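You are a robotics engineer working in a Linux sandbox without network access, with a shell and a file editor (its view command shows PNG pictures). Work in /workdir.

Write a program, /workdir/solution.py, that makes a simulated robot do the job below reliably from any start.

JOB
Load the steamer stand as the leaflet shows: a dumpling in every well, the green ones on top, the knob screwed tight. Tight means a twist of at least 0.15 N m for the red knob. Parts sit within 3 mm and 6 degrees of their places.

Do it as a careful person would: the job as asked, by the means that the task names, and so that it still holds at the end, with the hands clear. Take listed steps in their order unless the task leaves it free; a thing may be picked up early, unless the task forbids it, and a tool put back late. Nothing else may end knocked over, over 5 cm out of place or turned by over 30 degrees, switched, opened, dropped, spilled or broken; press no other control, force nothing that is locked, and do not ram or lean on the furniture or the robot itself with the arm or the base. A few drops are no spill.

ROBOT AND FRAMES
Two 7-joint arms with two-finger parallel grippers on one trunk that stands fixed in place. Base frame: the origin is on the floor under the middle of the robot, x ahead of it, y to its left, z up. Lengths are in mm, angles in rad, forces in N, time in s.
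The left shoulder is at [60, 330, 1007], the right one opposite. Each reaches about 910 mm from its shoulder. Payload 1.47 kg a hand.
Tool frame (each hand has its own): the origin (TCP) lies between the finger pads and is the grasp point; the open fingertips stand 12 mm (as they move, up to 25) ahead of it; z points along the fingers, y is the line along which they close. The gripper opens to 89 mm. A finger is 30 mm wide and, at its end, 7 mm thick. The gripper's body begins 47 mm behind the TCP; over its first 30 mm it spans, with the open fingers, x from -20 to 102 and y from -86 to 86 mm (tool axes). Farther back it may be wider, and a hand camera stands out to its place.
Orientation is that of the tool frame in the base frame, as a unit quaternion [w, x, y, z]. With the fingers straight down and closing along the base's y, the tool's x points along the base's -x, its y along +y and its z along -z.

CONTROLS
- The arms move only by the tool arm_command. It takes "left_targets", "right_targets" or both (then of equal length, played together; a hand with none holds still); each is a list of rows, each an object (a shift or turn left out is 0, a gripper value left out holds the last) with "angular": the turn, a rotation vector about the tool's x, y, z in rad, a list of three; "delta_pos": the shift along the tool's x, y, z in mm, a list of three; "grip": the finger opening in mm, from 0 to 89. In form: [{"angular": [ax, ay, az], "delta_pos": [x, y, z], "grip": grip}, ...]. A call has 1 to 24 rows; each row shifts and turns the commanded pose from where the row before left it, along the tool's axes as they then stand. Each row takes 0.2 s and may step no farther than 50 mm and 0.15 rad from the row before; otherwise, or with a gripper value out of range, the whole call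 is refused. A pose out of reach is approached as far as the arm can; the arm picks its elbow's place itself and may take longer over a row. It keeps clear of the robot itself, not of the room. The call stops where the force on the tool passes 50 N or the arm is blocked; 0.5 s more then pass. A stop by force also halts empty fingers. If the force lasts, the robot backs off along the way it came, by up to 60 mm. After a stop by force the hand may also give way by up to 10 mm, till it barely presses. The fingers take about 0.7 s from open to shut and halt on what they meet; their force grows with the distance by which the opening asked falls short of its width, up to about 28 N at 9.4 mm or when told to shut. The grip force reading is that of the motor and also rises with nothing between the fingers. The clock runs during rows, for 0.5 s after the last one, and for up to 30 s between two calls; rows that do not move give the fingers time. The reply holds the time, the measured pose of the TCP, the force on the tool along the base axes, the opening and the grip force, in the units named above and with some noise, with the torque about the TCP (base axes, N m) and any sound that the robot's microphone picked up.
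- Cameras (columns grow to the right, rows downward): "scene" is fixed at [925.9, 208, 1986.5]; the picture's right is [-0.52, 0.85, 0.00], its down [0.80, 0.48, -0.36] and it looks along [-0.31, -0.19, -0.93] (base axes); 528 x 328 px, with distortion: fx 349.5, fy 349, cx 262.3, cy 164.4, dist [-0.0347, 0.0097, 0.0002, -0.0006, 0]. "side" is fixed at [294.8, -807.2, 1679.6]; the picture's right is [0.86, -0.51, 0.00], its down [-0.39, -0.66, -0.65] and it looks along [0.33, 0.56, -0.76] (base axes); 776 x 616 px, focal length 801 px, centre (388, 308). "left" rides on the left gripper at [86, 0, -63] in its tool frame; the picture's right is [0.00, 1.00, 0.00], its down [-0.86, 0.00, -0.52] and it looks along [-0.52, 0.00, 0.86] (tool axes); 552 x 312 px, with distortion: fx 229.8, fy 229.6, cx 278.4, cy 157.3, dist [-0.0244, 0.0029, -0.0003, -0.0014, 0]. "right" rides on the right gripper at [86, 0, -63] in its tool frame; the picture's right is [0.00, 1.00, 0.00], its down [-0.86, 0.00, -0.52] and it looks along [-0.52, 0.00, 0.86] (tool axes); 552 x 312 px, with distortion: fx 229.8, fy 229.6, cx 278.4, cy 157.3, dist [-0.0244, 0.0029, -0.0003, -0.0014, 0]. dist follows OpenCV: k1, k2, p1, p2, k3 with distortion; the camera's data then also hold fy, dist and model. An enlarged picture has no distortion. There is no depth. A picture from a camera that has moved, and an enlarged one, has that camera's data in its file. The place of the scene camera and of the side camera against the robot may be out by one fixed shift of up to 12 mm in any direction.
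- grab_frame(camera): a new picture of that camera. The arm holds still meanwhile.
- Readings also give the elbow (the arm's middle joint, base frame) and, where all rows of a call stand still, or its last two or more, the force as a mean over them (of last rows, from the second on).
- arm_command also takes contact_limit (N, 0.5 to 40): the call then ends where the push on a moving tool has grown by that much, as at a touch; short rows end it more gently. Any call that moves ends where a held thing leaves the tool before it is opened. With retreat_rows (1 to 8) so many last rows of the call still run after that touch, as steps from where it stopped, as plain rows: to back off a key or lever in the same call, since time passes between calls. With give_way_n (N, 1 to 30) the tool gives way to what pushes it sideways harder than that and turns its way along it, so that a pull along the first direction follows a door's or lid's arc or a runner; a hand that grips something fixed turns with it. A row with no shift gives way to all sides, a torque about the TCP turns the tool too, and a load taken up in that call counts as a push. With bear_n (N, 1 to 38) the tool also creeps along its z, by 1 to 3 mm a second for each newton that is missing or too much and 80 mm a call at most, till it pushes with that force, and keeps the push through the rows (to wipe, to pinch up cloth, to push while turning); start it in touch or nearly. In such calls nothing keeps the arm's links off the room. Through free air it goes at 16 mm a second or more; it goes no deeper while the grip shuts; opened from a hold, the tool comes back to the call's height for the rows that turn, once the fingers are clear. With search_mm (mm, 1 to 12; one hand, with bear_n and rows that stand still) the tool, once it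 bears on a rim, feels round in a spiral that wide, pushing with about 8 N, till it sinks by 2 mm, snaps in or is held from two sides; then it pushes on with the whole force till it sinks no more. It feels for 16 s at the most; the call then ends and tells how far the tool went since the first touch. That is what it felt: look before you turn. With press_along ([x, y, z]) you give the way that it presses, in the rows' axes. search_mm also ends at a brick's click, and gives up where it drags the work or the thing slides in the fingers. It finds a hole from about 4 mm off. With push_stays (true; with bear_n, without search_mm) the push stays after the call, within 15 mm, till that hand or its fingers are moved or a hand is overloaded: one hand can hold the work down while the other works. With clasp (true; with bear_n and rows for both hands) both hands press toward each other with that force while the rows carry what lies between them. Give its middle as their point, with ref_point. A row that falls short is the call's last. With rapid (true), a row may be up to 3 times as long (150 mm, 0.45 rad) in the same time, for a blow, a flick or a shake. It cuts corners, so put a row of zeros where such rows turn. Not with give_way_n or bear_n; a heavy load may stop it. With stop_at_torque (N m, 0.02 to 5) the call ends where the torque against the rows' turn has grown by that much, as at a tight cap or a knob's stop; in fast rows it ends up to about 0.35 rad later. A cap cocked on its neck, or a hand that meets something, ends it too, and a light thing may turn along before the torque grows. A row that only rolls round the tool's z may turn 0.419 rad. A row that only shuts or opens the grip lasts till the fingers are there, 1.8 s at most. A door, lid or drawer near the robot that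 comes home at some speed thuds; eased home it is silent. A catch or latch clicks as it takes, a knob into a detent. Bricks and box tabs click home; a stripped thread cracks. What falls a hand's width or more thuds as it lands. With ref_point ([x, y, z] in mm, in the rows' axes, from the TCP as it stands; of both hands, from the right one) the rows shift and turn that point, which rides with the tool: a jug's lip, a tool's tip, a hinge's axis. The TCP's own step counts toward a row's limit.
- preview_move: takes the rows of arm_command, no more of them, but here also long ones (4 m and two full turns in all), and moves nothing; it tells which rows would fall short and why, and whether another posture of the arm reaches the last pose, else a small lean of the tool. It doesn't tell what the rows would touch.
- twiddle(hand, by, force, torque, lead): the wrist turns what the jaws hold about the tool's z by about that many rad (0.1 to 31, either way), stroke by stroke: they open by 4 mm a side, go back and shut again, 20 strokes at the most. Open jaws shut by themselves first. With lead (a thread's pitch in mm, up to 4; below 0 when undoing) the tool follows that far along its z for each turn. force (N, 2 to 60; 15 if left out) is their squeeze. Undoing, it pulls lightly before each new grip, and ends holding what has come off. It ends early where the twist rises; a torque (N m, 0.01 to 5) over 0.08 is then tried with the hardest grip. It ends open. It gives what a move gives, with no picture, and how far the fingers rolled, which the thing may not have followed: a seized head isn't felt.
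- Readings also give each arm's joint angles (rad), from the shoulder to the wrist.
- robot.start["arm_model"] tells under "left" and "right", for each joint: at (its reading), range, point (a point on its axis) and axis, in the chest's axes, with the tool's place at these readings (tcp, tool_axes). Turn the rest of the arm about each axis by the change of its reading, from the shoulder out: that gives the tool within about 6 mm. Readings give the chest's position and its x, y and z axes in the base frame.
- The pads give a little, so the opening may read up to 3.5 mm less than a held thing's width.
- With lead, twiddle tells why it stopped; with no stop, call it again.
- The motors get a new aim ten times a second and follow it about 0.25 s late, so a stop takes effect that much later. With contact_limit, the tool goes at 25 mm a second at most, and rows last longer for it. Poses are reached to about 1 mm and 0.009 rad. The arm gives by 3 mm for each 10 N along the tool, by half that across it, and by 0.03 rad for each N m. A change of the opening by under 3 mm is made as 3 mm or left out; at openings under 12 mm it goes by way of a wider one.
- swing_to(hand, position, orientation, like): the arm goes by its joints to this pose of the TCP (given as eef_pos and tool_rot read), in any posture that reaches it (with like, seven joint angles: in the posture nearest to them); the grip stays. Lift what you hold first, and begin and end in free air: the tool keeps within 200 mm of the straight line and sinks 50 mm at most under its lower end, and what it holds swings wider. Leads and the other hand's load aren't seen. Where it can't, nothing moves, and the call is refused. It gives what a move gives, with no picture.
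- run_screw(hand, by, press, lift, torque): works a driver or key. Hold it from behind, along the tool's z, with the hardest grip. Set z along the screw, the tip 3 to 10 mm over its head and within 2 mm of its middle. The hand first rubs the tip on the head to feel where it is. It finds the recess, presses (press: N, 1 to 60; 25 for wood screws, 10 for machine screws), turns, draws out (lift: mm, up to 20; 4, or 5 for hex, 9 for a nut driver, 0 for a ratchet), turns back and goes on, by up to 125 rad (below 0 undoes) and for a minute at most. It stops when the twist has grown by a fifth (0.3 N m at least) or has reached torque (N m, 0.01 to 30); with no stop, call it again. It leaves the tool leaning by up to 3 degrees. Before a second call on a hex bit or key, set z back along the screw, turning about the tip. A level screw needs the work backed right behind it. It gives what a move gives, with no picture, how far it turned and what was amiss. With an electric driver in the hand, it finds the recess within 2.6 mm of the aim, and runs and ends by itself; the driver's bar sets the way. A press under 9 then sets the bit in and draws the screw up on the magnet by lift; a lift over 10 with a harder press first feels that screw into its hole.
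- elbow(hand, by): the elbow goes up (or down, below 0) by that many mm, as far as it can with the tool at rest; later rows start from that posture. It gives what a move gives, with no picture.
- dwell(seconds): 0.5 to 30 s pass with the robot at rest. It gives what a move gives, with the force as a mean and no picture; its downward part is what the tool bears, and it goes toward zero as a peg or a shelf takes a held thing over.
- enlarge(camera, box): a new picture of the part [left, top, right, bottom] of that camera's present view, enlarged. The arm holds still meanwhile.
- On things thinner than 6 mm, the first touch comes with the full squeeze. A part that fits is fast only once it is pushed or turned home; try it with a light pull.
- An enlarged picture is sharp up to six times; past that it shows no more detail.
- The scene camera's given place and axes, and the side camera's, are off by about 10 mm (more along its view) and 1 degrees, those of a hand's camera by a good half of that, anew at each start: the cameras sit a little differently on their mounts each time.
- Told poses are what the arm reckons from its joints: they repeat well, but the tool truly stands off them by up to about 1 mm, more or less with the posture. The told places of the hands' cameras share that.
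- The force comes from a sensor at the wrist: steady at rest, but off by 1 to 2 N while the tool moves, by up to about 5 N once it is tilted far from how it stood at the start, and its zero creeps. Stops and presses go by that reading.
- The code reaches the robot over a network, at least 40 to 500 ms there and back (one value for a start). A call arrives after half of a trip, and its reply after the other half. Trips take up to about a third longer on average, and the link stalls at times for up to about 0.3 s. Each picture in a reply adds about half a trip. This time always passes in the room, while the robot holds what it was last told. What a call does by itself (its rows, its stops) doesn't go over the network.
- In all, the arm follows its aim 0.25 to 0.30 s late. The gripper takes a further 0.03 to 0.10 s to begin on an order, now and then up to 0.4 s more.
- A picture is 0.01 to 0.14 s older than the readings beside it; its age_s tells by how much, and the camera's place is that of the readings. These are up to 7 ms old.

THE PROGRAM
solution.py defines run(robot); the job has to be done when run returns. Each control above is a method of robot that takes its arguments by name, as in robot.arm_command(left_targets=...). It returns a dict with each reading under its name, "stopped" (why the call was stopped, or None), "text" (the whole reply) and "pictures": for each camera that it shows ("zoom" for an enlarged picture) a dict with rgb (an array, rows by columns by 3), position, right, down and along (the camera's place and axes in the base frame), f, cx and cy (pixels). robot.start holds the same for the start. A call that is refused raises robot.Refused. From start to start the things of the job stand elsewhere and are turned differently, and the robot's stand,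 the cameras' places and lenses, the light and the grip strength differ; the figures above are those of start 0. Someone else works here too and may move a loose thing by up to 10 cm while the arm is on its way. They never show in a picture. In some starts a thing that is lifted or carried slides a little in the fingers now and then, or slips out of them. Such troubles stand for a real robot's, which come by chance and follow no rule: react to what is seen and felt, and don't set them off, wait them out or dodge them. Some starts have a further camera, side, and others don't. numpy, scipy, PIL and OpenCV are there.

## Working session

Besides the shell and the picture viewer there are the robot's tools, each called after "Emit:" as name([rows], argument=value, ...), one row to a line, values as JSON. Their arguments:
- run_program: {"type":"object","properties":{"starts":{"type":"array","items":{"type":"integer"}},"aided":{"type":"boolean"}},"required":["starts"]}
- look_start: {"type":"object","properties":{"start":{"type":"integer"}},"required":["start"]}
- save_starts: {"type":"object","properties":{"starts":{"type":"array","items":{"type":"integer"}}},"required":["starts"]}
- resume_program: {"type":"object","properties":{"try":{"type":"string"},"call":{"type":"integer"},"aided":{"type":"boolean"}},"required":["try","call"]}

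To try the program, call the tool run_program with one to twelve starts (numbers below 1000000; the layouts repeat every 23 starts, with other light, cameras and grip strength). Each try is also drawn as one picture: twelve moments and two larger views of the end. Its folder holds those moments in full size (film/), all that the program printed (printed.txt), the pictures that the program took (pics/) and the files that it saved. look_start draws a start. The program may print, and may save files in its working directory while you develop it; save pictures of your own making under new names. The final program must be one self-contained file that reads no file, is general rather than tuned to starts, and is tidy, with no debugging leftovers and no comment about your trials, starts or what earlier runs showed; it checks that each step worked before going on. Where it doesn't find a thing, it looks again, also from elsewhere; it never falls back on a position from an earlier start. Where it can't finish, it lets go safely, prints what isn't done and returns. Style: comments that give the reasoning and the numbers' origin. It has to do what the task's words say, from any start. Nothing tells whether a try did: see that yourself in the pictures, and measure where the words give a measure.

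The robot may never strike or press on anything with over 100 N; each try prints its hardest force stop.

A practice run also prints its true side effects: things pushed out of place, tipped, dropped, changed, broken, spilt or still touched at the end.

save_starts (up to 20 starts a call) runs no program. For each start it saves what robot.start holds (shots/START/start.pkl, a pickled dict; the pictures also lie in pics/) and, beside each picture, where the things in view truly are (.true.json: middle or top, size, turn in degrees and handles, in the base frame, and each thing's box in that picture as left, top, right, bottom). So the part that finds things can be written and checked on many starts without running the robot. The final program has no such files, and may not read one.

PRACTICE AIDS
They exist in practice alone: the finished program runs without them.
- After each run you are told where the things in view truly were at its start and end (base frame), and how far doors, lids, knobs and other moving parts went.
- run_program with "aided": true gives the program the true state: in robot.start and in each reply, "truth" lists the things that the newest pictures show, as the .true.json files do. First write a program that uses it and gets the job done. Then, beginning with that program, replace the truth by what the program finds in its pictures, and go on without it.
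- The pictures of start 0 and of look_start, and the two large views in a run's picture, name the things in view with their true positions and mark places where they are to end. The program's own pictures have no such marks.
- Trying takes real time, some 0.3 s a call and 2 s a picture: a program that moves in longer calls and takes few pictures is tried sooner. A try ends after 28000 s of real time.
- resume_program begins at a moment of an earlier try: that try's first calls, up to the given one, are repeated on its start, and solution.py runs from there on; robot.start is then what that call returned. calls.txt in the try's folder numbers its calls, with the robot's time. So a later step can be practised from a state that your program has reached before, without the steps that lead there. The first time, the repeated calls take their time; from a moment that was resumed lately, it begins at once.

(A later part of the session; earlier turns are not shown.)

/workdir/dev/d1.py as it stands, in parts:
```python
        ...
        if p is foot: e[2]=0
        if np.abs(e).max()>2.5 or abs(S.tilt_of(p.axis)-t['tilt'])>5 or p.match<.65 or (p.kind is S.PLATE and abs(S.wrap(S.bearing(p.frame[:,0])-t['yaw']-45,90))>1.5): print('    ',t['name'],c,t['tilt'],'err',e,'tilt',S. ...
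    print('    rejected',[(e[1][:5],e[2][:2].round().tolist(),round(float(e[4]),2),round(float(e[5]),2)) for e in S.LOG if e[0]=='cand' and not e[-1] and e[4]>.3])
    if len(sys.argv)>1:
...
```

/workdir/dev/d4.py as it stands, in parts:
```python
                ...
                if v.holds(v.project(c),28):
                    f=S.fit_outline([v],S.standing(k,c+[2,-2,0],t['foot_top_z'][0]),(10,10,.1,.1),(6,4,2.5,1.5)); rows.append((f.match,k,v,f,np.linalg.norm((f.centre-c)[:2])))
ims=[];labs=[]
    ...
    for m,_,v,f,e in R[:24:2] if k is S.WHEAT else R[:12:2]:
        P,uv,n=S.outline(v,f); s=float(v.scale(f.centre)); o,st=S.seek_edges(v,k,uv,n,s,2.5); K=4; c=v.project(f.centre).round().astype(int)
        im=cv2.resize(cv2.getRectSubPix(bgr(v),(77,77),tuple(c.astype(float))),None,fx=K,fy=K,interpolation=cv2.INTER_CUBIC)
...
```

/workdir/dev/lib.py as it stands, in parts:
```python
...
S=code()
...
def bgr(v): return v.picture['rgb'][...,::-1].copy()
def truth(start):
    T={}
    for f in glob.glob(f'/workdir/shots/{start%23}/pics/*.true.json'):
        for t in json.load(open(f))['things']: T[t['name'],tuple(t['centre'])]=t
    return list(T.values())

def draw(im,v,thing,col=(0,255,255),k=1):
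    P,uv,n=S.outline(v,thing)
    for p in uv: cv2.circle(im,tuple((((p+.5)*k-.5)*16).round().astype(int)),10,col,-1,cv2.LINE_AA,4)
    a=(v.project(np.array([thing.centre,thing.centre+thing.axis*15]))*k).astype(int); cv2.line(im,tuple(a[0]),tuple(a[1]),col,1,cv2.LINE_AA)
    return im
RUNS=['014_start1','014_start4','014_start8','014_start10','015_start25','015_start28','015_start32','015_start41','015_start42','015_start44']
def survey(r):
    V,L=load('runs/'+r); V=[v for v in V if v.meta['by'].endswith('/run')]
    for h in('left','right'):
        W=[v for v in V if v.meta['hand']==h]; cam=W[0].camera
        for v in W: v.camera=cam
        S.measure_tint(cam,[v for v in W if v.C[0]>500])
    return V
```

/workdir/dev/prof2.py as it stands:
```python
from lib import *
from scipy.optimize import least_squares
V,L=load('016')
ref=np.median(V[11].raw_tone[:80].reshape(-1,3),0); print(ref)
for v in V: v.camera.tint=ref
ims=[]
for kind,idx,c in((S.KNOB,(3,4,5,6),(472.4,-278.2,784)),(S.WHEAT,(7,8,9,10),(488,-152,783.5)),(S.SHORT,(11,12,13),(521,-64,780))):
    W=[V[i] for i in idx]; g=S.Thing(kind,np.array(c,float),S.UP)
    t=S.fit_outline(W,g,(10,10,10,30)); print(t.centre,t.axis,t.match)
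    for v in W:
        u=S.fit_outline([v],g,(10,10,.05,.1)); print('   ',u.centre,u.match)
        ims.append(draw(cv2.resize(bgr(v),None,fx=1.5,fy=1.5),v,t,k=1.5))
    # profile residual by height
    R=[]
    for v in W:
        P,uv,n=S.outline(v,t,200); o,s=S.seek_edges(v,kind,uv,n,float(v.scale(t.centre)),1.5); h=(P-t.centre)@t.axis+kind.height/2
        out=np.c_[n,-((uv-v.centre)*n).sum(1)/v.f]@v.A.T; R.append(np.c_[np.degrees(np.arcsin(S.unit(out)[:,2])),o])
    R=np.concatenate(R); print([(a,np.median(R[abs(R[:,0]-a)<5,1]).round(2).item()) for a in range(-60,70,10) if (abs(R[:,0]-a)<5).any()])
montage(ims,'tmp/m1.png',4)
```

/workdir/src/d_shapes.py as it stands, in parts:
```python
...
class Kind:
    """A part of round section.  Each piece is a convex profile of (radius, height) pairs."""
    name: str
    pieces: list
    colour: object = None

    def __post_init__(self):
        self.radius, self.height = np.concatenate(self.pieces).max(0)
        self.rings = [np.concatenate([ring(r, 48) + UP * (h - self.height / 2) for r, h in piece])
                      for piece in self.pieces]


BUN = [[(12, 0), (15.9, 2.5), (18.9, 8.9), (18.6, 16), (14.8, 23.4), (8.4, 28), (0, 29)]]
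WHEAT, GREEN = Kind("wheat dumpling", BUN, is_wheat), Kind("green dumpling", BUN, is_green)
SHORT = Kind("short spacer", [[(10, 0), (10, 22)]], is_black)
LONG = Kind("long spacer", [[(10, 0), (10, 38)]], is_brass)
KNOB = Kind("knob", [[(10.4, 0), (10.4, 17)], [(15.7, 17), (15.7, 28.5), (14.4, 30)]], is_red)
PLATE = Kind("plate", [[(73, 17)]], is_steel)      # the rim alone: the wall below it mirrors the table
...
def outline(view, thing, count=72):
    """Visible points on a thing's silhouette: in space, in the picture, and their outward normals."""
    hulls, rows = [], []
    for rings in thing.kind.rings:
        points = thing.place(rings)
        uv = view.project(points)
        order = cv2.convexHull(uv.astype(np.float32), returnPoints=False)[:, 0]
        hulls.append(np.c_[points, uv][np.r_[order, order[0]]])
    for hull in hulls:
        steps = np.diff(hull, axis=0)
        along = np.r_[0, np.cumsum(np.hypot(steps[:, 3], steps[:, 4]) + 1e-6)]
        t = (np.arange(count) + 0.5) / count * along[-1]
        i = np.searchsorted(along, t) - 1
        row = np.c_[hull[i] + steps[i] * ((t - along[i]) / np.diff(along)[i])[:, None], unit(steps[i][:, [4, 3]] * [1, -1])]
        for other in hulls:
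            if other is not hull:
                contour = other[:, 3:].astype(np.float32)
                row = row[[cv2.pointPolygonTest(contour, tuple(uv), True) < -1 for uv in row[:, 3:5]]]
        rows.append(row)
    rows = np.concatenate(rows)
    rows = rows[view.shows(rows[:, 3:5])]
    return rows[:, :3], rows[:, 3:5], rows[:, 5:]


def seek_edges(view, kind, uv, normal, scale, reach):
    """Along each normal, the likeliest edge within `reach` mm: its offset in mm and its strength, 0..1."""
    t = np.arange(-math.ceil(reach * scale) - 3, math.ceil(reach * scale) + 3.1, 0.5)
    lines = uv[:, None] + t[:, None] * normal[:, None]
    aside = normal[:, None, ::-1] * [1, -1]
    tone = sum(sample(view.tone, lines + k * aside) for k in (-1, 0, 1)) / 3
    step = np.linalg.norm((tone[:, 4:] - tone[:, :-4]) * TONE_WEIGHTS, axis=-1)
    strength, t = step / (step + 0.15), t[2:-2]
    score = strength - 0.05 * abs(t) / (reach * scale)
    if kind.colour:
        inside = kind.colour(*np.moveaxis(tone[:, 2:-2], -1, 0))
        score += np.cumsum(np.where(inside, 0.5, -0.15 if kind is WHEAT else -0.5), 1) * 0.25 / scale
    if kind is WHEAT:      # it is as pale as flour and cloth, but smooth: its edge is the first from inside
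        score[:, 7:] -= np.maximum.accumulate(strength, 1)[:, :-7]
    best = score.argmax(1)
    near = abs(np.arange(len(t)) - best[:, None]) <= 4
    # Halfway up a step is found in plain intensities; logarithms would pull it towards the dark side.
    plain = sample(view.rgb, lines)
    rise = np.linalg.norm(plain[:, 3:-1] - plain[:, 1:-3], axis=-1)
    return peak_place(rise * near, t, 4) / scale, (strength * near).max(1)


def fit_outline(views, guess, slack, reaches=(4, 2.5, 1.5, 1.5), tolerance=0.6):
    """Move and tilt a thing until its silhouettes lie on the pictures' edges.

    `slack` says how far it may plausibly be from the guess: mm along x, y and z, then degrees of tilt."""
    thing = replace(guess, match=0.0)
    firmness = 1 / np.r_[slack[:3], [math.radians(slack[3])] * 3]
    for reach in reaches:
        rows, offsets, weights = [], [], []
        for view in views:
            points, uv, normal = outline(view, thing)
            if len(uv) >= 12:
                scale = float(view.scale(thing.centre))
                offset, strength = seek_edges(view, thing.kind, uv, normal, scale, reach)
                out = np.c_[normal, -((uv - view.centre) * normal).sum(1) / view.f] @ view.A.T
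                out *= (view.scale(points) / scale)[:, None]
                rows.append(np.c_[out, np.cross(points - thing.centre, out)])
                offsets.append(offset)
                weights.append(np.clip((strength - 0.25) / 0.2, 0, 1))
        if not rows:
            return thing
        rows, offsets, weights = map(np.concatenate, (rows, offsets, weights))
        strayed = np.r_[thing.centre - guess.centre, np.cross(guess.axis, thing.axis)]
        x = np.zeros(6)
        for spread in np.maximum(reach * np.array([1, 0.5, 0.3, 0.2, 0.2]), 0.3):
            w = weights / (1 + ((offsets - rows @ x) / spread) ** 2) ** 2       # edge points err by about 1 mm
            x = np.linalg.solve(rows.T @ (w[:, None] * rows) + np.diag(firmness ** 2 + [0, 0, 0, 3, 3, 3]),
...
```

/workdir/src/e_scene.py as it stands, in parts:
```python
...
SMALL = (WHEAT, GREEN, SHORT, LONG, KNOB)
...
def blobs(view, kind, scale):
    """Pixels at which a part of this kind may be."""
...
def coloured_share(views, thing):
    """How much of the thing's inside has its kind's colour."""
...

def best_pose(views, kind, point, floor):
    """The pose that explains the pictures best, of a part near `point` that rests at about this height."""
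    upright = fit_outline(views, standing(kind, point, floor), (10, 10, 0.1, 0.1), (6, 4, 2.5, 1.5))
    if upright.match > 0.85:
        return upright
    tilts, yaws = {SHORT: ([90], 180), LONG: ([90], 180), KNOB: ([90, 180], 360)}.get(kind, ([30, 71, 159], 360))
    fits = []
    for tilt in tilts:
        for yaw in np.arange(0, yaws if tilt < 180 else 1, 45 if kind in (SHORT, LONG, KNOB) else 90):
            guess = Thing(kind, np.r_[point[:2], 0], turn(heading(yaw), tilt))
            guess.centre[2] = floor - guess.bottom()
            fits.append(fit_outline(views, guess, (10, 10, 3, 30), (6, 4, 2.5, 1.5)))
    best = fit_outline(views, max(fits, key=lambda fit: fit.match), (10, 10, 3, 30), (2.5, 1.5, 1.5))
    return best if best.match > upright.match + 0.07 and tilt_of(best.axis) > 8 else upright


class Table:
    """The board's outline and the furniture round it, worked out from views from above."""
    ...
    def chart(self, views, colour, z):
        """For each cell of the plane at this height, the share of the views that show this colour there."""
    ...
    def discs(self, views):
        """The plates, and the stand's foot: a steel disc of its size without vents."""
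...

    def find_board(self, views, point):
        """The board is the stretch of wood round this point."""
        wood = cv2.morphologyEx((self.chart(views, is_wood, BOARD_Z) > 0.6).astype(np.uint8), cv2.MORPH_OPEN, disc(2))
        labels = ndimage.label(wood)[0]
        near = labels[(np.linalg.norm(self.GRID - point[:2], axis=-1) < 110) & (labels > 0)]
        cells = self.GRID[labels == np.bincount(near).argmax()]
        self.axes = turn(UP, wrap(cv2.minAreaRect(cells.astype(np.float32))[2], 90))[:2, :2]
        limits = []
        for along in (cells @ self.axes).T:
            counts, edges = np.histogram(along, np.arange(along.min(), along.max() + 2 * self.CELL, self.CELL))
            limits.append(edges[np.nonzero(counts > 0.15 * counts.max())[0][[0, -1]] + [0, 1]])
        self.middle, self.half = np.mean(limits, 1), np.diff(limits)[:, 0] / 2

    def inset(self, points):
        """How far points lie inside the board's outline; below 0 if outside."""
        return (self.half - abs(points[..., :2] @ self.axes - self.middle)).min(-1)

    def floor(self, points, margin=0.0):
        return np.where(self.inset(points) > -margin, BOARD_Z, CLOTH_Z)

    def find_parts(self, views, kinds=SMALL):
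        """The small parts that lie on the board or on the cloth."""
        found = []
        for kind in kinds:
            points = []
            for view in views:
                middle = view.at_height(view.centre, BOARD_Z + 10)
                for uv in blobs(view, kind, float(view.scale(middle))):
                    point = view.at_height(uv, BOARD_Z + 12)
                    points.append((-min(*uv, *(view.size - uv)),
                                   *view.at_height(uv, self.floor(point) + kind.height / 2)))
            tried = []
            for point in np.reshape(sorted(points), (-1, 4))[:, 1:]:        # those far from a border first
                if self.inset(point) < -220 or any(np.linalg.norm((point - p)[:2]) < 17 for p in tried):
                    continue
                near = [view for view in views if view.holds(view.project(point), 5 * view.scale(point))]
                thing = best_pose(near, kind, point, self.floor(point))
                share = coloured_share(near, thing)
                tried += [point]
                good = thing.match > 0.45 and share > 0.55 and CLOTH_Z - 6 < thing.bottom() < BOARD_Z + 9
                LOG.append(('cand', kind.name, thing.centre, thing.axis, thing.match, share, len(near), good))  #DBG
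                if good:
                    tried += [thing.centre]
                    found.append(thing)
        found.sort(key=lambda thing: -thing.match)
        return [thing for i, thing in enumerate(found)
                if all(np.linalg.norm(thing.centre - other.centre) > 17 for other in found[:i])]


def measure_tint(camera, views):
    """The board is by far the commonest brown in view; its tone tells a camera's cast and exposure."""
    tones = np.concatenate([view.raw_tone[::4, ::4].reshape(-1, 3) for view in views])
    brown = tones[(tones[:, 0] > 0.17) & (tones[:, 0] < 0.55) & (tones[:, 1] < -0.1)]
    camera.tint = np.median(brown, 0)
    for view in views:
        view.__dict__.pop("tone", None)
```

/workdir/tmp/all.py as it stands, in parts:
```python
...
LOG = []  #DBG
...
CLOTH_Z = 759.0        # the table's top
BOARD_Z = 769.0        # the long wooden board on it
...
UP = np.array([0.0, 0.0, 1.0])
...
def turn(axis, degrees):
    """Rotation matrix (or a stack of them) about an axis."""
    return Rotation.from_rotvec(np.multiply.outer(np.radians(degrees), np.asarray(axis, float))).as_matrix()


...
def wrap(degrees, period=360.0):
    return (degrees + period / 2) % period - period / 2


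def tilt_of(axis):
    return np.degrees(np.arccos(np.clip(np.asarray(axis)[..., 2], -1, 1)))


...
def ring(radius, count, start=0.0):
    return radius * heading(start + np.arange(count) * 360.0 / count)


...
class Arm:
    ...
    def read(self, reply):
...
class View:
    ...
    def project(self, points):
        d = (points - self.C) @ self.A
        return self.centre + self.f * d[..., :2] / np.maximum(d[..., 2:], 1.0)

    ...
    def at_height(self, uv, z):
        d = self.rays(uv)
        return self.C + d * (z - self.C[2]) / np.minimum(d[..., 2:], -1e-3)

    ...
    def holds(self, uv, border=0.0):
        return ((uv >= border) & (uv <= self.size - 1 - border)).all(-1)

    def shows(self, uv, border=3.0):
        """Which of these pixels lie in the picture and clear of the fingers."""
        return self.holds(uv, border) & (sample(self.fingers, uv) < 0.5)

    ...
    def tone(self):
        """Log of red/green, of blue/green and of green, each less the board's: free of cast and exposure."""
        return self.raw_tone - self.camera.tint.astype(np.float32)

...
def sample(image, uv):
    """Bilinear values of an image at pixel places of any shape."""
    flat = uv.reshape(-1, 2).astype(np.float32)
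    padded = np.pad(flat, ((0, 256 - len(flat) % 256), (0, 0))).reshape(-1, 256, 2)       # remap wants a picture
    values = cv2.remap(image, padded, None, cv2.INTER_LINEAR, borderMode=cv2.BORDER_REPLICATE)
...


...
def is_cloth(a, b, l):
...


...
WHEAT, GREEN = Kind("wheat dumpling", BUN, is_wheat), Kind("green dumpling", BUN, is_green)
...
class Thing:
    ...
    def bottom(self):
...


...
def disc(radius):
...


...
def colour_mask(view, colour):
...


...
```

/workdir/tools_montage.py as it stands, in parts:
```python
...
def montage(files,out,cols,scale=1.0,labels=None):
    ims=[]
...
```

View /workdir/tmp/m1.png

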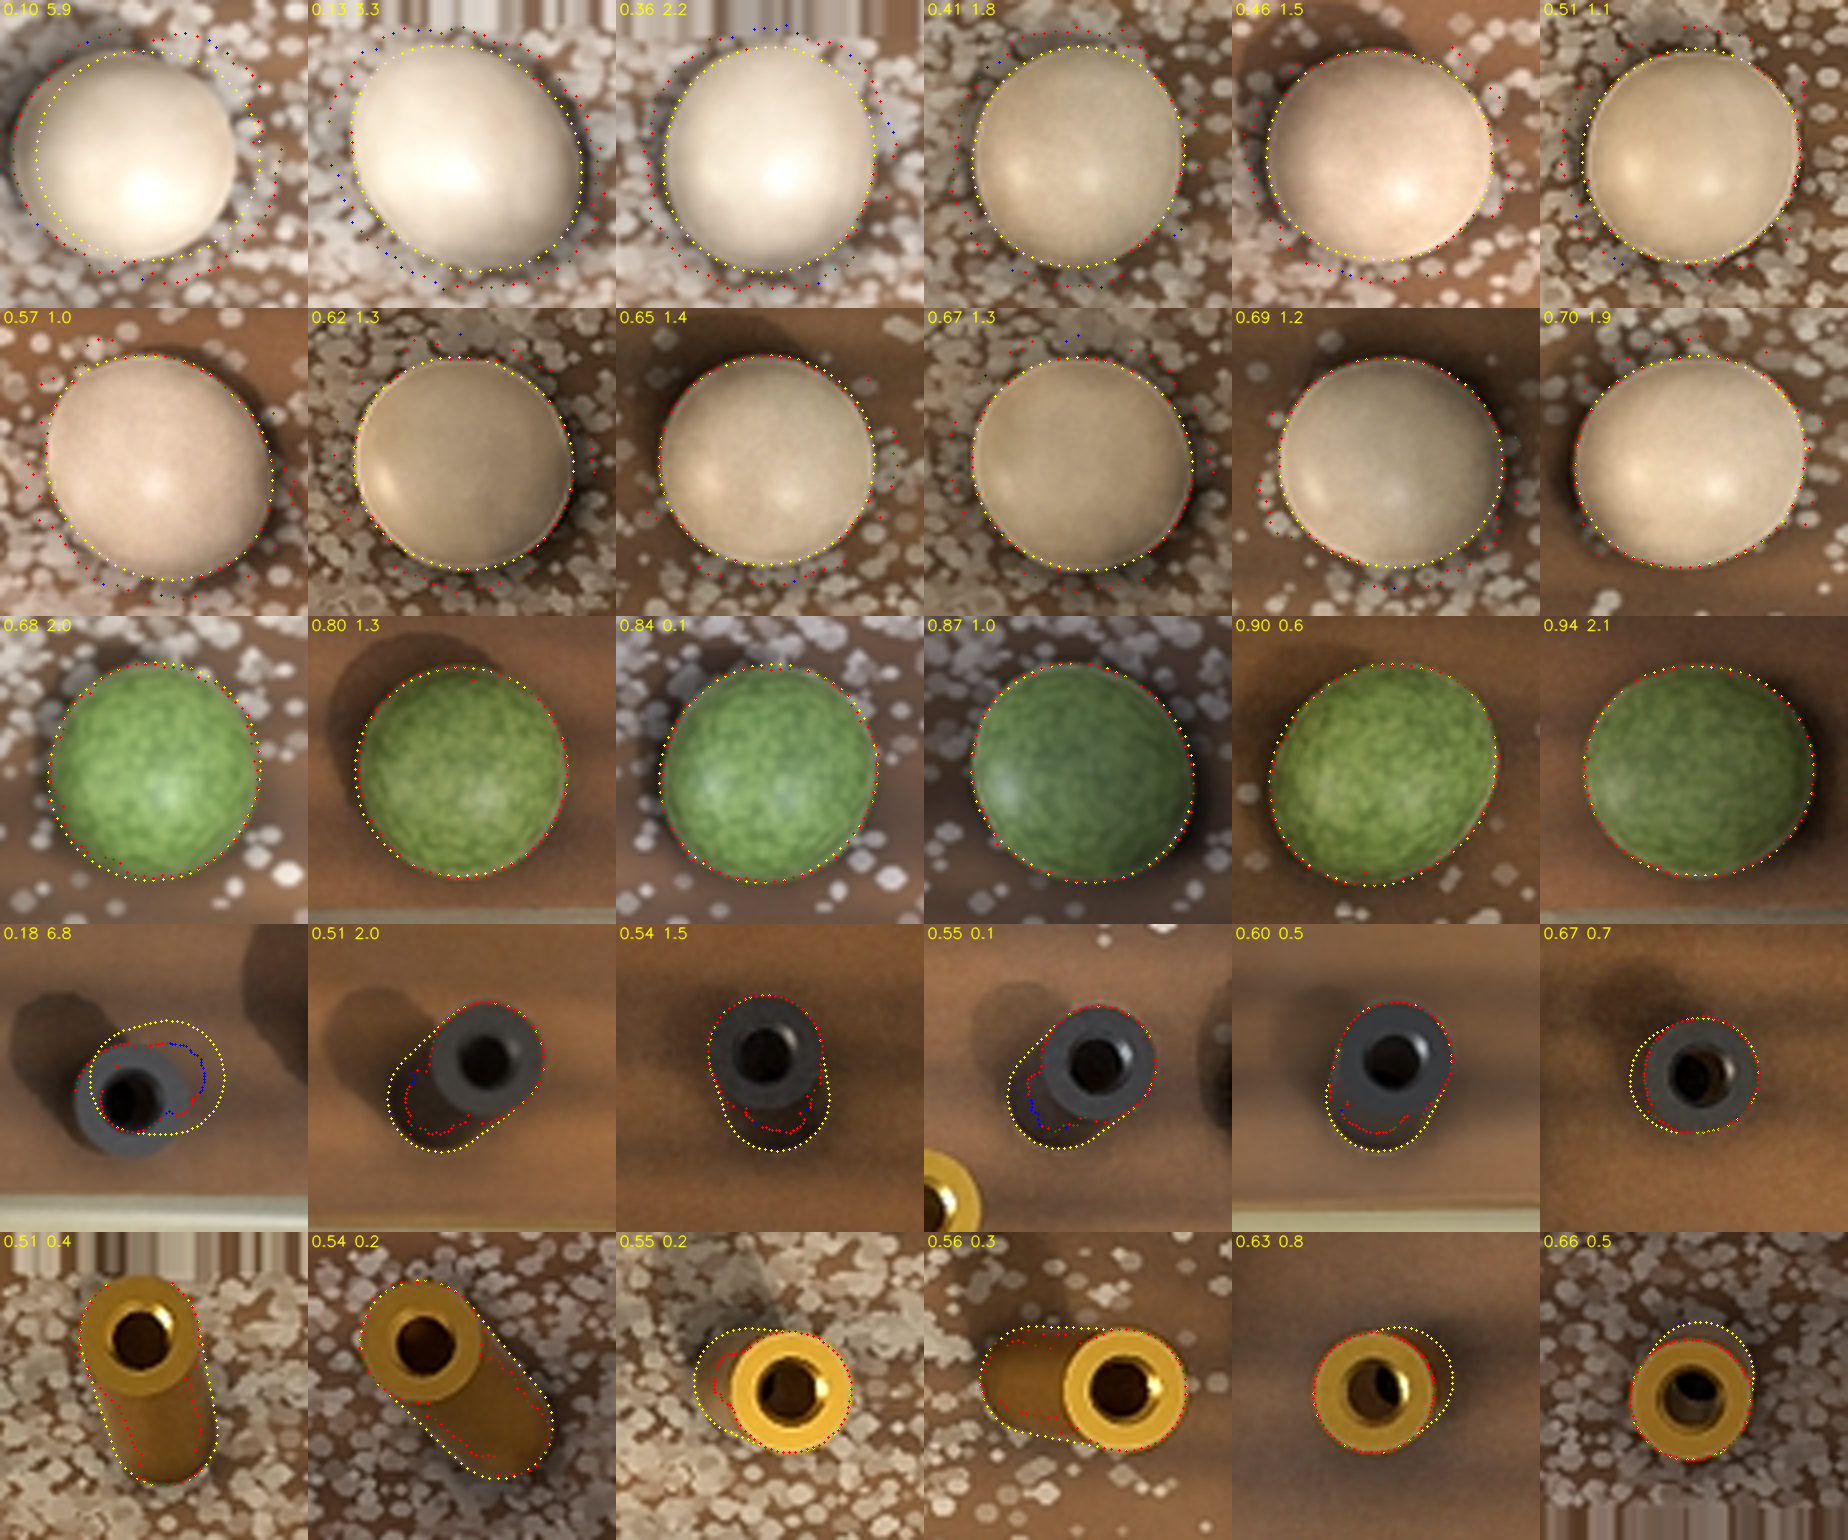

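```bash
cd /workdir && python3 - <<'E'
s=open('src/d_shapes.py').read()
a=s.index("    score = strength - 0.05"); b=s.index("    best = score.argmax(1)")
s=s[:a]+'''    score = strength - 0.1 * abs(t) / (reach * scale) - 9 * (abs(t) > reach * scale)
    if kind.colour:
        inside = kind.colour(*np.moveaxis(tone[:, 2:-2], -1, 0))
        score += np.cumsum(np.where(inside, *kind.trust), 1) * 0.5 / scale
    if kind is WHEAT:      # it is as pale as flour and cloth, but smooth: its edge is the first from inside
        score[:, 7:] -= np.maximum.accumulate(strength, 1)[:, :-7]
'''+s[b:]
s=s.replace("    colour: object = None\n","    colour: object = None\n    trust: tuple = (0.25, -0.25)       # what a mm of its colour, and of another, counts towards being inside\n")
s=s.replace('Kind("wheat dumpling", BUN, is_wheat)','Kind("wheat dumpling", BUN, is_wheat, (0.04, -0.08))')
s=s.replace("is_black)\n","is_black, (0.15, 0.0))      # their sides mirror the board\n").replace("is_brass)\n","is_brass, (0.15, 0.0))\n")
s=s.replace('''    for hull in hulls:
        steps''','''    loops = list(hulls)
    if thing.kind in (SHORT, LONG):      # the rim of the nearer end stands out all round
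        end = slice(48, 96) if (view.C - thing.centre) @ thing.axis > 0 else slice(0, 48)
        order = cv2.convexHull(uv[end].astype(np.float32), returnPoints=False)[:, 0]
        loops.append(np.c_[points, uv][end][np.r_[order, order[0]]])
    for hull in loops:
        steps''')
s=s.replace("        for other in hulls:\n","        for other in hulls if len(hulls) > 1 else []:\n")
s=s.replace("reaches=(4, 2.5, 1.5, 1.5), tolerance=0.6","reaches=(6, 4, 2, 1.2), tolerance=0.6")
s=s.replace("np.clip((strength - 0.25) / 0.2, 0, 1)","np.clip((strength - 0.2) / 0.2, 0, 1)")
open('src/d_shapes.py','w').write(s)
s=open('src/e_scene.py').read()
s=s.replace(", (6, 4, 2.5, 1.5))",")").replace("(2.5, 1.5, 1.5))","(2, 1.2))")
open('src/e_scene.py','w').write(s)
E
sed -i 's/,(6,4,2.5,1.5))/)/; s/uv,n,s,2.5)/uv,n,s,1.2)/' dev/d4.py; python3 dev/d4.py; python3 dev/prof2.py | grep -v '^\[('
```

```text
wheat dumpling 139 [0.7  0.83 0.88 0.92 0.96] [0.93 1.92 2.24 2.9 ]
green dumpling 14 [0.71 0.76 0.81 0.87 0.95] [0.93 2.03 2.55 2.85]
short spacer 19 [0.83 0.84 0.88 0.91 0.94] [0.68 2.04 2.28 2.31]
long spacer 47 [0.7  0.77 0.88 0.9  0.95] [0.6  1.45 2.04 2.52]
[ 0.28 -0.34  4.37]Traceback (most recent call last):
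  File "/workdir/dev/prof2.py", line 9, in <module>
    t=S.fit_outline(W,g,(10,10,10,30)); print(t.centre,t.axis,t.match)
  File "/workdir/tmp/all.py", line 555, in fit_outline
    points, uv, normal = outline(view, thing)
                         ~~~~~~~^^^^^^^^^^^^^
  File "/workdir/tmp/all.py", line 499, in outline
    points = thing.place(rings)
  File "/workdir/tmp/all.py", line 481, in place
    return self.centre + points @ self.frame.T
           ~~~~~~~~~~~~^~~~~~~~~~~~~~~~~~~~~~~
ValueError: operands could not be broadcast together with shapes (3,) (96,) 
```

```bash
cd /workdir && python3 - <<'E'
s=open('src/e_scene.py').read()
s=s.replace("def best_pose(views, kind, point, floor):","def best_pose(views, kind, point, floor, enough=0.85):")
s=s.replace("if upright.match > 0.85:","if upright.match > enough:")
s=s.replace("best_pose(near, kind, point, self.floor(point))","best_pose(near, kind, point, self.floor(point), 0.68)")
s=s.replace("CLOTH_Z - 6 < thing.bottom()","CLOTH_Z - 9 < thing.bottom()").replace("thing.match > 0.45 and share > 0.55","thing.match > 0.5 and share > 0.4")
open('src/e_scene.py','w').write(s)
E
sed -i 's/or abs(S.tilt_of(p.axis)-t\[.tilt.\])>5/or abs(S.tilt_of(p.axis)-t["tilt"])>12/; s/np.abs(e).max()>2.5/np.abs(e).max()>3/; s/e\[4\]>.3\]/e[4]>.4]/' dev/d1.py; python3 dev/d1.py
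```

```text
014_start1 [ 0.29 -0.31  4.41] [ 0.36 -0.36  4.43] board [-18.69  39.74] [123.75 500.  ] 0.0 t 4.5 16.3 [10, 4, 2, 2, 1] 3
     spinach dumpling [ 534. -427.  774.] 159 err [ 0.52 -1.15  3.86] tilt 27.0 0.79
    rejected [('wheat', [882.0, -224.0], 0.4, 0.5), ('wheat', [400.0, 459.0], 0.41, 0.54), ('wheat', [402.0, -178.0], 0.42, 0.53), ('wheat', [400.0, 291.0], 0.41, 0.53), ('wheat', [403.0, -299.0], 0.5, 0.9), ('short', [818.0, -505.0], 0.49, 0.64), ('short', [852.0, -573.0], 0.49, 0.37), ('short', [850.0, -451.0], 0.47, 0.09), ('short', [870.0, -94.0], 0.5, 0.19), ('short', [867.0, -199.0], 0.41, 0.08), ('short', [872.0, 10.0], 0.48, 0.66), ('short', [722.0, -55.0], 0.52, 0.09), ('short', [898.0, -62.0], 0.5, 0.49), ('short', [749.0, -444.0], 0.44, 0.24), ('short', [724.0, -541.0], 0.44, 0.15)]
014_start4 [ 0.34 -0.4   4.27] [ 0.34 -0.41  4.42] board [-19.46  41.06] [123.75 498.75] 0.0 t 2.5 12.1 [8, 4, 2, 2, 1] 3
     wheat dumpling [ 695. -479.  774.] 159 err [-2.15  3.27  5.67] tilt 69.0 0.8
     wheat dumpling [608. -79. 783.] 0 err [ 0.22 -0.3   1.09] tilt 19.0 0.8
     spinach dumpling [ 731. -151.  783.] 0 err [-0.39 -0.21  1.8 ] tilt 14.0 0.77
    rejected [('wheat', [840.0, -462.0], 0.41, 0.5), ('wheat', [923.0, -333.0], 0.42, 0.88), ('short', [838.0, -630.0], 0.41, 0.3), ('short', [894.0, -278.0], 0.46, 0.09)]
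014_start8 [ 0.31 -0.32  4.37] [ 0.28 -0.23  4.46] board [-18.82  41.4 ] [123.75 498.75] 0.0 t 3.4 9.6 [8, 4, 2, 2, 1] 3
    rejected [('wheat', [527.0, -534.0], 0.4, 0.99), ('wheat', [862.0, -582.0], 0.44, 0.77), ('wheat', [622.0, -376.0], 0.45, 0.97), ('wheat', [931.0, 114.0], 0.4, 1.0), ('wheat', [912.0, 94.0], 0.43, 1.0), ('short', [865.0, -166.0], 0.44, 0.15), ('short', [897.0, -156.0], 0.43, 0.64), ('short', [908.0, -321.0], 0.41, 0.08), ('short', [925.0, 119.0], 0.43, 0.24), ('short', [931.0, -458.0], 0.58, 0.32), ('short', [930.0, -284.0], 0.43, 0.39), ('knob', [795.0, -506.0], 0.5, 0.18)]
014_start10 [ 0.34 -0.4   4.51] [ 0.34 -0.42  4.5 ] board [-20.23 110.85] [123.75 430.  ] 0.0 t 2.2 9.4 [8, 4, 1, 2, 1] 3
     short spacer [558. 176. 780.] 0 err [ 1.14 -0.8   0.03] tilt 0.0 0.64
     wheat dumpling [ 659. -291.  783.] 0 err [-0.8   1.36 -4.2 ] tilt 167.0 0.89
     wheat dumpling [ 587. -151.  783.] 0 err [0.05 0.61 0.88] tilt 16.0 0.74
     long spacer [546.  20. 788.] 0 err [-0.07  0.83  0.01] tilt 0.0 0.58
     wheat dumpling [ 635. -369.  783.] 0 err [-1.37  0.61 -5.09] tilt 178.0 0.89
     wheat dumpling [ 753. -331.  783.] 0 err [-1.23  1.   -4.16] tilt 166.0 0.84
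     wheat dumpling [562. -86. 783.] 0 err [-0.47 -0.32  0.96] tilt 29.0 0.75
     spinach dumpling [ 556. -312.  783.] 0 err [-0.97 -0.08 -3.58] tilt 160.0 0.83
    rejected [('wheat', [627.0, -253.0], 0.41, 0.91), ('short', [685.0, 136.0], 0.49, 0.18), ('short', [610.0, -297.0], 0.43, 0.8), ('short', [899.0, -360.0], 0.45, 0.27), ('short', [893.0, -279.0], 0.46, 0.11), ('short', [841.0, -281.0], 0.5, 0.17), ('short', [940.0, -128.0], 0.76, 0.0)]
015_start25 [ 0.34 -0.39  4.3 ] [ 0.32 -0.38  4.39] board [-18.55  43.86] [122.5  498.75] 0.0 t 3.9 10.6 [9, 4, 0, 1, 1] 3
     short spacer [ 703. -204.  769.] 90 err [-71.75   2.76  14.5 ] tilt 0.0 0.92
     long spacer [ 680. -239.  788.] 0 err [-52.93 -28.79  -4.49] tilt 0.0 0.87
    rejected [('wheat', [403.0, -350.0], 0.44, 0.7), ('wheat', [397.0, 292.0], 0.49, 0.35), ('wheat', [398.0, 397.0], 0.45, 0.59), ('short', [841.0, -234.0], 0.49, 0.57), ('short', [696.0, -66.0], 0.46, 0.83), ('short', [704.0, -204.0], 0.49, 0.93), ('short', [740.0, -670.0], 0.43, 0.23), ('long ', [683.0, -240.0], 0.48, 0.8), ('long ', [853.0, 23.0], 0.46, 0.03)]
015_start28 [ 0.32 -0.33  4.38] [ 0.3  -0.31  4.57] board [-19.48  40.46] [123.75 500.  ] 0.0 t 2.8 10.5 [9, 4, 3, 2, 1] 3
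    rejected [('wheat', [526.0, -537.0], 0.46, 0.64), ('wheat', [576.0, -353.0], 0.41, 0.89), ('wheat', [919.0, 91.0], 0.43, 1.0), ('short', [631.0, -343.0], 0.48, 0.14), ('short', [897.0, -160.0], 0.44, 0.65), ('short', [924.0, 118.0], 0.45, 0.22), ('short', [560.0, 488.0], 0.51, 0.4), ('short', [932.0, -286.0], 0.44, 0.35), ('short', [938.0, -311.0], 0.4, 0.62), ('knob', [795.0, -506.0], 0.42, 0.18)]
015_start32 [ 0.33 -0.34  4.33] [ 0.35 -0.35  4.45] board [-18.53  93.09] [122.5 447.5] 0.0 t 3.2 12.6 [8, 4, 2, 1, 1] 3
     long spacer [ 480. -385.  788.] 0 err [-22.55 -57.23  -8.06] tilt 169.0 0.95
     wheat dumpling [ 634. -530.  774.] 161 err [-1.69 -2.27  3.86] tilt 30.0 0.85
     wheat dumpling [ 459. -442.  783.] 0 err [-1.55 -0.23 -3.06] tilt 169.0 0.95
     long spacer [460.   3. 788.] 0 err [ 0.3  -0.19 -0.  ] tilt 0.0 0.61
    rejected [('wheat', [482.0, -491.0], 0.42, 0.65), ('wheat', [561.0, -314.0], 0.42, 0.96), ('wheat', [409.0, 574.0], 0.42, 0.99), ('wheat', [401.0, -210.0], 0.45, 0.52), ('wheat', [400.0, 491.0], 0.53, 0.39), ('wheat', [400.0, 287.0], 0.43, 0.52), ('wheat', [400.0, -524.0], 0.42, 0.99), ('wheat', [401.0, -490.0], 0.48, 0.6), ('wheat', [400.0, -451.0], 0.45, 0.43), ('short', [847.0, -491.0], 0.43, 0.35), ('short', [539.0, -275.0], 0.47, 0.13), ('short', [876.0, -235.0], 0.45, 0.37), ('long ', [480.0, -389.0], 0.45, 0.85)]
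015_start41 [ 0.35 -0.44  4.36] [ 0.35 -0.45  4.47] board [-18.91  40.78] [122.5 500. ] 0.0 t 3.2 13.6 [10, 4, 3, 2, 1] 3
    rejected [('wheat', [447.0, 225.0], 0.43, 0.82), ('wheat', [448.0, 408.0], 0.43, 0.74), ('wheat', [942.0, -379.0], 0.49, 0.52), ('short', [808.0, -523.0], 0.5, 0.31), ('short', [794.0, -55.0], 0.47, 0.43), ('short', [890.0, -39.0], 0.45, 0.2), ('short', [885.0, -575.0], 0.46, 0.24), ('short', [900.0, -232.0], 0.46, 0.19), ('short', [914.0, 202.0], 0.41, 0.26), ('short', [921.0, -210.0], 0.41, 0.41), ('short', [783.0, -105.0], 0.54, 0.38), ('short', [531.0, 285.0], 0.41, 0.1), ('short', [937.0, -403.0], 0.52, 0.4), ('long ', [892.0, 72.0], 0.43, 0.05), ('long ', [937.0, 471.0], 0.42, 0.0)]
015_start42 [ 0.29 -0.32  4.57] [ 0.28 -0.3   4.59] board [-19.16  41.58] [123.75 501.25] 0.0 t 2.9 12.5 [8, 4, 4, 2, 1] 3
     long spacer [523. -72. 788.] 0 err [-0.7  -2.07 -0.  ] tilt 0.0 0.6
     wheat dumpling [ 655. -483.  778.] 29 err [-2.13 -1.75 -0.39] tilt 41.0 0.84
     long spacer [523.   1. 788.] 0 err [-0.    0.17 -0.  ] tilt 0.0 0.55
    rejected [('wheat', [549.0, -489.0], 0.47, 0.62), ('wheat', [577.0, -302.0], 0.4, 0.93), ('wheat', [938.0, -472.0], 0.5, 0.38), ('short', [911.0, 141.0], 0.42, 0.28), ('short', [927.0, -334.0], 0.52, 0.14), ('short', [942.0, -166.0], 0.46, 0.29), ('short', [931.0, -493.0], 0.48, 0.41), ('short', [936.0, -631.0], 0.73, 0.38)]
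015_start44 [ 0.28 -0.3   4.47] [ 0.32 -0.32  4.52] board [-19.02  40.65] [123.75 500.  ] 0.0 t 2.9 9.6 [8, 4, 2, 2, 1] 3
    rejected [('wheat', [670.0, -255.0], 0.47, 0.88), ('wheat', [854.0, -583.0], 0.42, 0.49), ('wheat', [627.0, -253.0], 0.43, 0.9), ('wheat', [920.0, -507.0], 0.49, 0.74), ('short', [837.0, -633.0], 0.45, 0.22), ('short', [691.0, 270.0], 0.44, 0.19), ('short', [899.0, -288.0], 0.44, 0.06), ('short', [901.0, -333.0], 0.47, 0.16), ('short', [943.0, -133.0], 0.75, 0.0)]
```

```bash
cd /workdir && python3 - <<'E'
s=open('src/e_scene.py').read()
a=s.index("    def find_board("); b=s.index("    def inset(")
s=s[:a]+'''    def find_board(self, views, point):
        """The board is the stretch of wood round this point; it ends where cloth outweighs wood."""
        wood, cloth = self.chart(views, is_wood, BOARD_Z) > 0.5, self.chart(views, is_cloth, BOARD_Z) > 0.4
        labels = ndimage.label(cv2.morphologyEx(wood.astype(np.uint8), cv2.MORPH_OPEN, disc(2)))[0]
        near = labels[(np.linalg.norm(self.GRID - point[:2], axis=-1) < 110) & (labels > 0)]
        box = cv2.minAreaRect(self.GRID[labels == np.bincount(near).argmax()].astype(np.float32))
        self.axes = turn(UP, wrap(box[2], 90))[:2, :2]
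        offsets = (self.GRID - point[:2]) @ self.axes
        limits = [[-np.inf, np.inf], [-350, 350]]
        for axis in (0, 1):
            band = (offsets[..., 1 - axis] > limits[1 - axis][0]) & (offsets[..., 1 - axis] < limits[1 - axis][1])
            steps = np.arange(-900, 900, self.CELL)
            excess = np.histogram(offsets[..., axis][band], steps, weights=cloth[band] - 1.0 * wood[band])[0]
            ends = steps[:-1][excess > 0]
            limits[axis] = [ends[ends < 0].max(initial=-900) + self.CELL, ends[ends > 0].min(initial=900)]
        self.middle, self.half = point[:2] @ self.axes + np.mean(limits, 1), np.diff(limits)[:, 0] / 2

'''+s[b:]
a=s.index("    def find_parts("); b=s.index("def measure_tint")
s=s[:a]+'''    def is_open(self, view, point):
        """Whether a point lies on the board or amid bare cloth, not on furniture or beyond the table."""
        around = view.project(point * [1, 1, 0] + UP * CLOTH_Z + ring(30, 24))
        around = around[view.shows(around)]
        before = (point[:2] @ self.axes - self.middle)[0] < -self.half[0] - 10
        return self.inset(point) > -5 or not before and is_cloth(*sample(view.tone, around).T).sum() > 0.3 * len(around)

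    def find_parts(self, views):
        """The small parts that lie on the board or on the cloth, the surest first."""
        sightings = []
        for view in views:
            scale = float(view.scale(view.at_height(view.centre, BOARD_Z + 10)))
            for kind in SMALL:
                for uv in blobs(view, kind, scale):
                    floor = self.floor(view.at_height(uv, BOARD_Z + 12))
                    point = view.at_height(uv, floor + kind.height * (0.5 if kind in (WHEAT, GREEN) else 0.7))
                    if view.holds(uv, 11 * scale) and self.is_open(view, point):
                        thing = best_pose([view], kind, point, floor, 0.72)
                        share = coloured_share([view], thing)
                        LOG.append(('cand', kind.name, thing.centre, thing.axis, thing.match, share, view.n))  #DBG
                        if thing.match > 0.55 and share > 0.45:
                            sightings.append(thing)
        found = []
        for thing in sorted(sightings, key=lambda thing: -thing.match):
            if all(np.linalg.norm((thing.centre - other.centre)[:2]) > 18 for other in found):
                same = [s for s in sightings if s.kind is thing.kind and np.linalg.norm(s.centre - thing.centre) < 12]
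                chances = sum(view.holds(view.project(thing.centre), 20 * view.scale(thing.centre)) for view in views)
                found.append(replace(thing, match=thing.match - 0.12 * max(chances - len(same), 0)))
        return sorted(found, key=lambda thing: -thing.match)


'''+s[b:]
open('src/e_scene.py','w').write(s)
E
cat > dev/d1.py <<'E'
from lib import *
import time
N=dict(zip(S.SMALL,(8,4,2,2,1)))
for r in (sys.argv[1:] or RUNS):
    V=survey(r); T=truth(int(r.split('start')[1])); t0=time.time(); S.LOG.clear()
    tb=S.Table(); plates,foot=tb.discs(V); tb.find_board(V,foot.centre); t1=time.time(); parts=tb.find_parts(V)
    print(r,'board',tb.middle-foot.centre[:2],tb.half,f't {t1-t0:.1f} {time.time()-t1:.1f}',len(plates),[(round(float(P[min(n,len(P))-1].match),2) if P else 0,len(P)-n,[(round(float(p.match),2),p.centre[:2].round().tolist()) for p in P[n:]]) for k,n in N.items() for P in[[p for p in parts if p.kind is k]]])
    allp=plates+[foot]+parts; out=[]
    for t in T:
        c=np.array(t['centre']); p=min(allp,key=lambda p:np.linalg.norm((p.centre-c)[:2])); e=p.centre-c
        if p is foot: e[2]=0
        if np.abs(e).max()>3.5 or abs(S.tilt_of(p.axis)-t["tilt"])>12: print('    ',t['name'],c,t['tilt'],'err',e,'tilt',S.tilt_of(p.axis).round(),round(p.match,2))
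    if len(sys.argv)>1:
        ims=[]
        for v in V:
            im=bgr(v)
            for p in allp:
                if v.holds(v.project(p.centre),-100): draw(im,v,p)
            ims.append(im)
        montage(ims,'tmp/m1.png',4,.85)
E
python3 dev/d1.py
```

```text
014_start1 board [-17.5  37.5] [122.5 500. ] t 3.6 3.3 3 [(0.91, 0, []), (0.81, 0, []), (0.77, 1, [(0.48, [775.0, -258.0])]), (0.88, 0, []), (0.98, 0, [])]
     wheat dumpling [ 693. -170.  779.] 31 err [-0.35  0.87 -5.5 ] tilt 0.0 0.96
     spinach dumpling [ 534. -427.  774.] 159 err [ 0.69 -3.47 -0.5 ] tilt 0.0 0.81
014_start4 board [-21.25  38.75] [123.75 498.75] t 2.4 2.7 3 [(0.85, 0, []), (0.9, 0, []), (0.82, 1, [(0.41, [703.0, 47.0])]), (0.9, 0, []), (0.96, 0, [])]
     wheat dumpling [ 695. -479.  774.] 159 err [ 0.46 -0.87 -0.5 ] tilt 0.0 0.85
     wheat dumpling [ 598. -439.  779.] 71 err [ 0.22  6.88 -5.5 ] tilt 0.0 0.88
014_start8 board [-21.25  41.25] [123.75 498.75] t 3.4 2.9 3 [(0.87, 1, [(0.33, [584.0, -346.0])]), (0.84, 0, []), (0.92, 1, [(0.52, [793.0, -203.0])]), (0.85, 0, []), (0.98, 0, [])]
014_start10 board [-20.    41.25] [122.5  498.75] t 2.4 4.1 3 [(0.9, 0, []), (0.76, 0, []), (0.8, 1, [(0.54, [697.0, 56.0])]), (0.83, 0, []), (0.94, 0, [])]
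015_start25 board [-20.  40.] [122.5 500. ] t 3.6 3.3 3 [(0.89, 0, []), (0.8, 0, []), (0.18, 0, []), (0.71, 0, []), (0.97, 0, [])]
     short spacer [ 703. -204.  769.] 90 err [-19.01 -36.78   9.  ] tilt 0.0 0.71
     long spacer [ 680. -239.  788.] 0 err [  3.99  -1.78 -10.  ] tilt 0.0 0.71
015_start28 board [-21.25  38.75] [123.75 498.75] t 4.2 2.7 3 [(0.91, 0, []), (0.74, 0, []), (0.9, 2, [(0.58, [792.0, -208.0]), (0.41, [638.0, -31.0])]), (0.95, 0, []), (0.96, 0, [])]
     wheat dumpling [ 670. -576.  774.] 159 err [ 0.46 -0.92 -0.5 ] tilt 0.0 0.94
015_start32 board [-20.  40.] [122.5 500. ] t 4.0 2.4 3 [(0.87, 1, [(0.64, [567.0, -320.0])]), (0.81, 0, []), (0.93, 4, [(0.66, [562.0, -11.0]), (0.5, [614.0, -31.0]), (0.48, [769.0, -364.0]), (0.19, [747.0, -147.0])]), (0.9, 0, []), (0.97, 0, [])]
     wheat dumpling [ 634. -530.  774.] 161 err [-0.75 -3.21 -0.5 ] tilt 0.0 0.89
015_start41 board [-19.86  38.16] [122.5 500. ] t 4.8 3.9 3 [(0.85, 1, [(0.59, [790.0, -56.0])]), (0.77, 0, []), (0.96, 1, [(0.43, [632.0, 66.0])]), (0.88, 0, []), (0.84, 0, [])]
     wheat dumpling [780. -14. 774.] 159 err [-0.23  2.28  3.93] tilt 66.0 0.85
     spinach dumpling [ 528. -426.  778.] 28 err [ 0.89  2.53 -4.5 ] tilt 0.0 0.77
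015_start42 board [-22.5   41.25] [122.5  501.25] t 3.9 4.3 3 [(0.89, 0, []), (0.77, 0, []), (0.86, 1, [(0.52, [799.0, -145.0])]), (0.92, 0, []), (0.94, 0, [])]
015_start44 board [-21.25  40.  ] [123.75 500.  ] t 2.7 4.4 3 [(0.86, 0, []), (0.75, 0, []), (0.92, 1, [(0.42, [699.0, 57.0])]), (0.94, 0, []), (0.88, 0, [])]
     wheat dumpling [ 577. -211.  783.] 0 err [-0.64 -3.03  1.48] tilt 161.0 0.97
     wheat dumpling [ 792. -164.  779.] 34 err [-1.18  2.08 -5.5 ] tilt 0.0 0.92
```

```bash
cd /workdir && cat > dev/d5.py <<'E'
from lib import *
ims=[];labs=[]
for r,pts in(('015_start25',[(703,-204),(690,-66),(680,-239)]),('015_start32',[(562,-11),(769,-364)]),('015_start28',[(792,-208)]),('015_start41',[(790,-56)]),('014_start8',[(766,-144)])):
    V=survey(r); tb=S.Table(); plates,foot=tb.discs(V); tb.find_board(V,foot.centre); S.LOG.clear(); parts=tb.find_parts(V)
    for p in pts:
        P=np.r_[p,772.]
        print(r,p,[(e[1][:5],e[2].round().tolist(),S.tilt_of(e[3]).round().item(),round(float(e[4]),2),round(float(e[5]),2),e[6]) for e in S.LOG if e[0]=='cand' and np.linalg.norm(e[2]-P)<25])
        for v in V:
            if v.holds(v.project(P),10):
                c=v.project(P); im=cv2.getRectSubPix(bgr(v),(90,90),tuple(c)); m=cv2.getRectSubPix(S.colour_mask(v,S.is_black).astype(np.uint8)*255,(90,90),tuple(c))
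                ims.append(cv2.resize(np.vstack([im,np.dstack([m]*3)]),None,fx=2.3,fy=2.3)); labs.append(f'{v.n} {S.sample(v.tone,c[None])[0].round(2)}')
montage(ims,'tmp/m1.png',9,1,labs)
E
python3 dev/d5.py
```

```text
015_start25 (703, -204) [('short', [705.0, -205.0, 770.0], 72.0, 0.54, 0.88, 20)]
015_start25 (690, -66) [('short', [695.0, -65.0, 768.0], 105.0, 0.55, 0.83, 6), ('short', [696.0, -66.0, 768.0], 114.0, 0.53, 0.86, 19), ('short', [695.0, -70.0, 769.0], 92.0, 0.57, 0.67, 20)]
015_start25 (680, -239) [('long ', [684.0, -241.0, 778.0], 0.0, 0.71, 0.92, 20), ('long ', [684.0, -233.0, 778.0], 0.0, 0.69, 0.99, 21)]
015_start32 (562, -11) [('wheat', [564.0, 5.0, 789.0], 81.0, 0.22, 0.93, 6), ('short', [562.0, -11.0, 779.0], 90.0, 0.78, 0.74, 19)]
015_start32 (769, -364) [('short', [769.0, -364.0, 769.0], 91.0, 0.6, 0.67, 21)]
015_start28 (792, -208) [('wheat', [797.0, -216.0, 773.0], 0.0, 0.21, 0.65, 16), ('short', [792.0, -208.0, 769.0], 96.0, 0.7, 0.77, 16)]
015_start41 (790, -56) [('wheat', [790.0, -56.0, 778.0], 52.0, 0.71, 0.61, 5), ('short', [797.0, -55.0, 769.0], 82.0, 0.62, 0.8, 18)]
014_start8 (766, -144) [('long ', [765.0, -143.0, 770.0], 88.0, 0.83, 0.98, 9), ('long ', [766.0, -148.0, 768.0], 86.0, 0.76, 0.57, 23), ('long ', [765.0, -144.0, 769.0], 89.0, 0.85, 0.73, 24), ('long ', [765.0, -143.0, 770.0], 88.0, 0.82, 0.99, 25), ('long ', [766.0, -144.0, 769.0], 89.0, 0.78, 0.77, 26)]
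```

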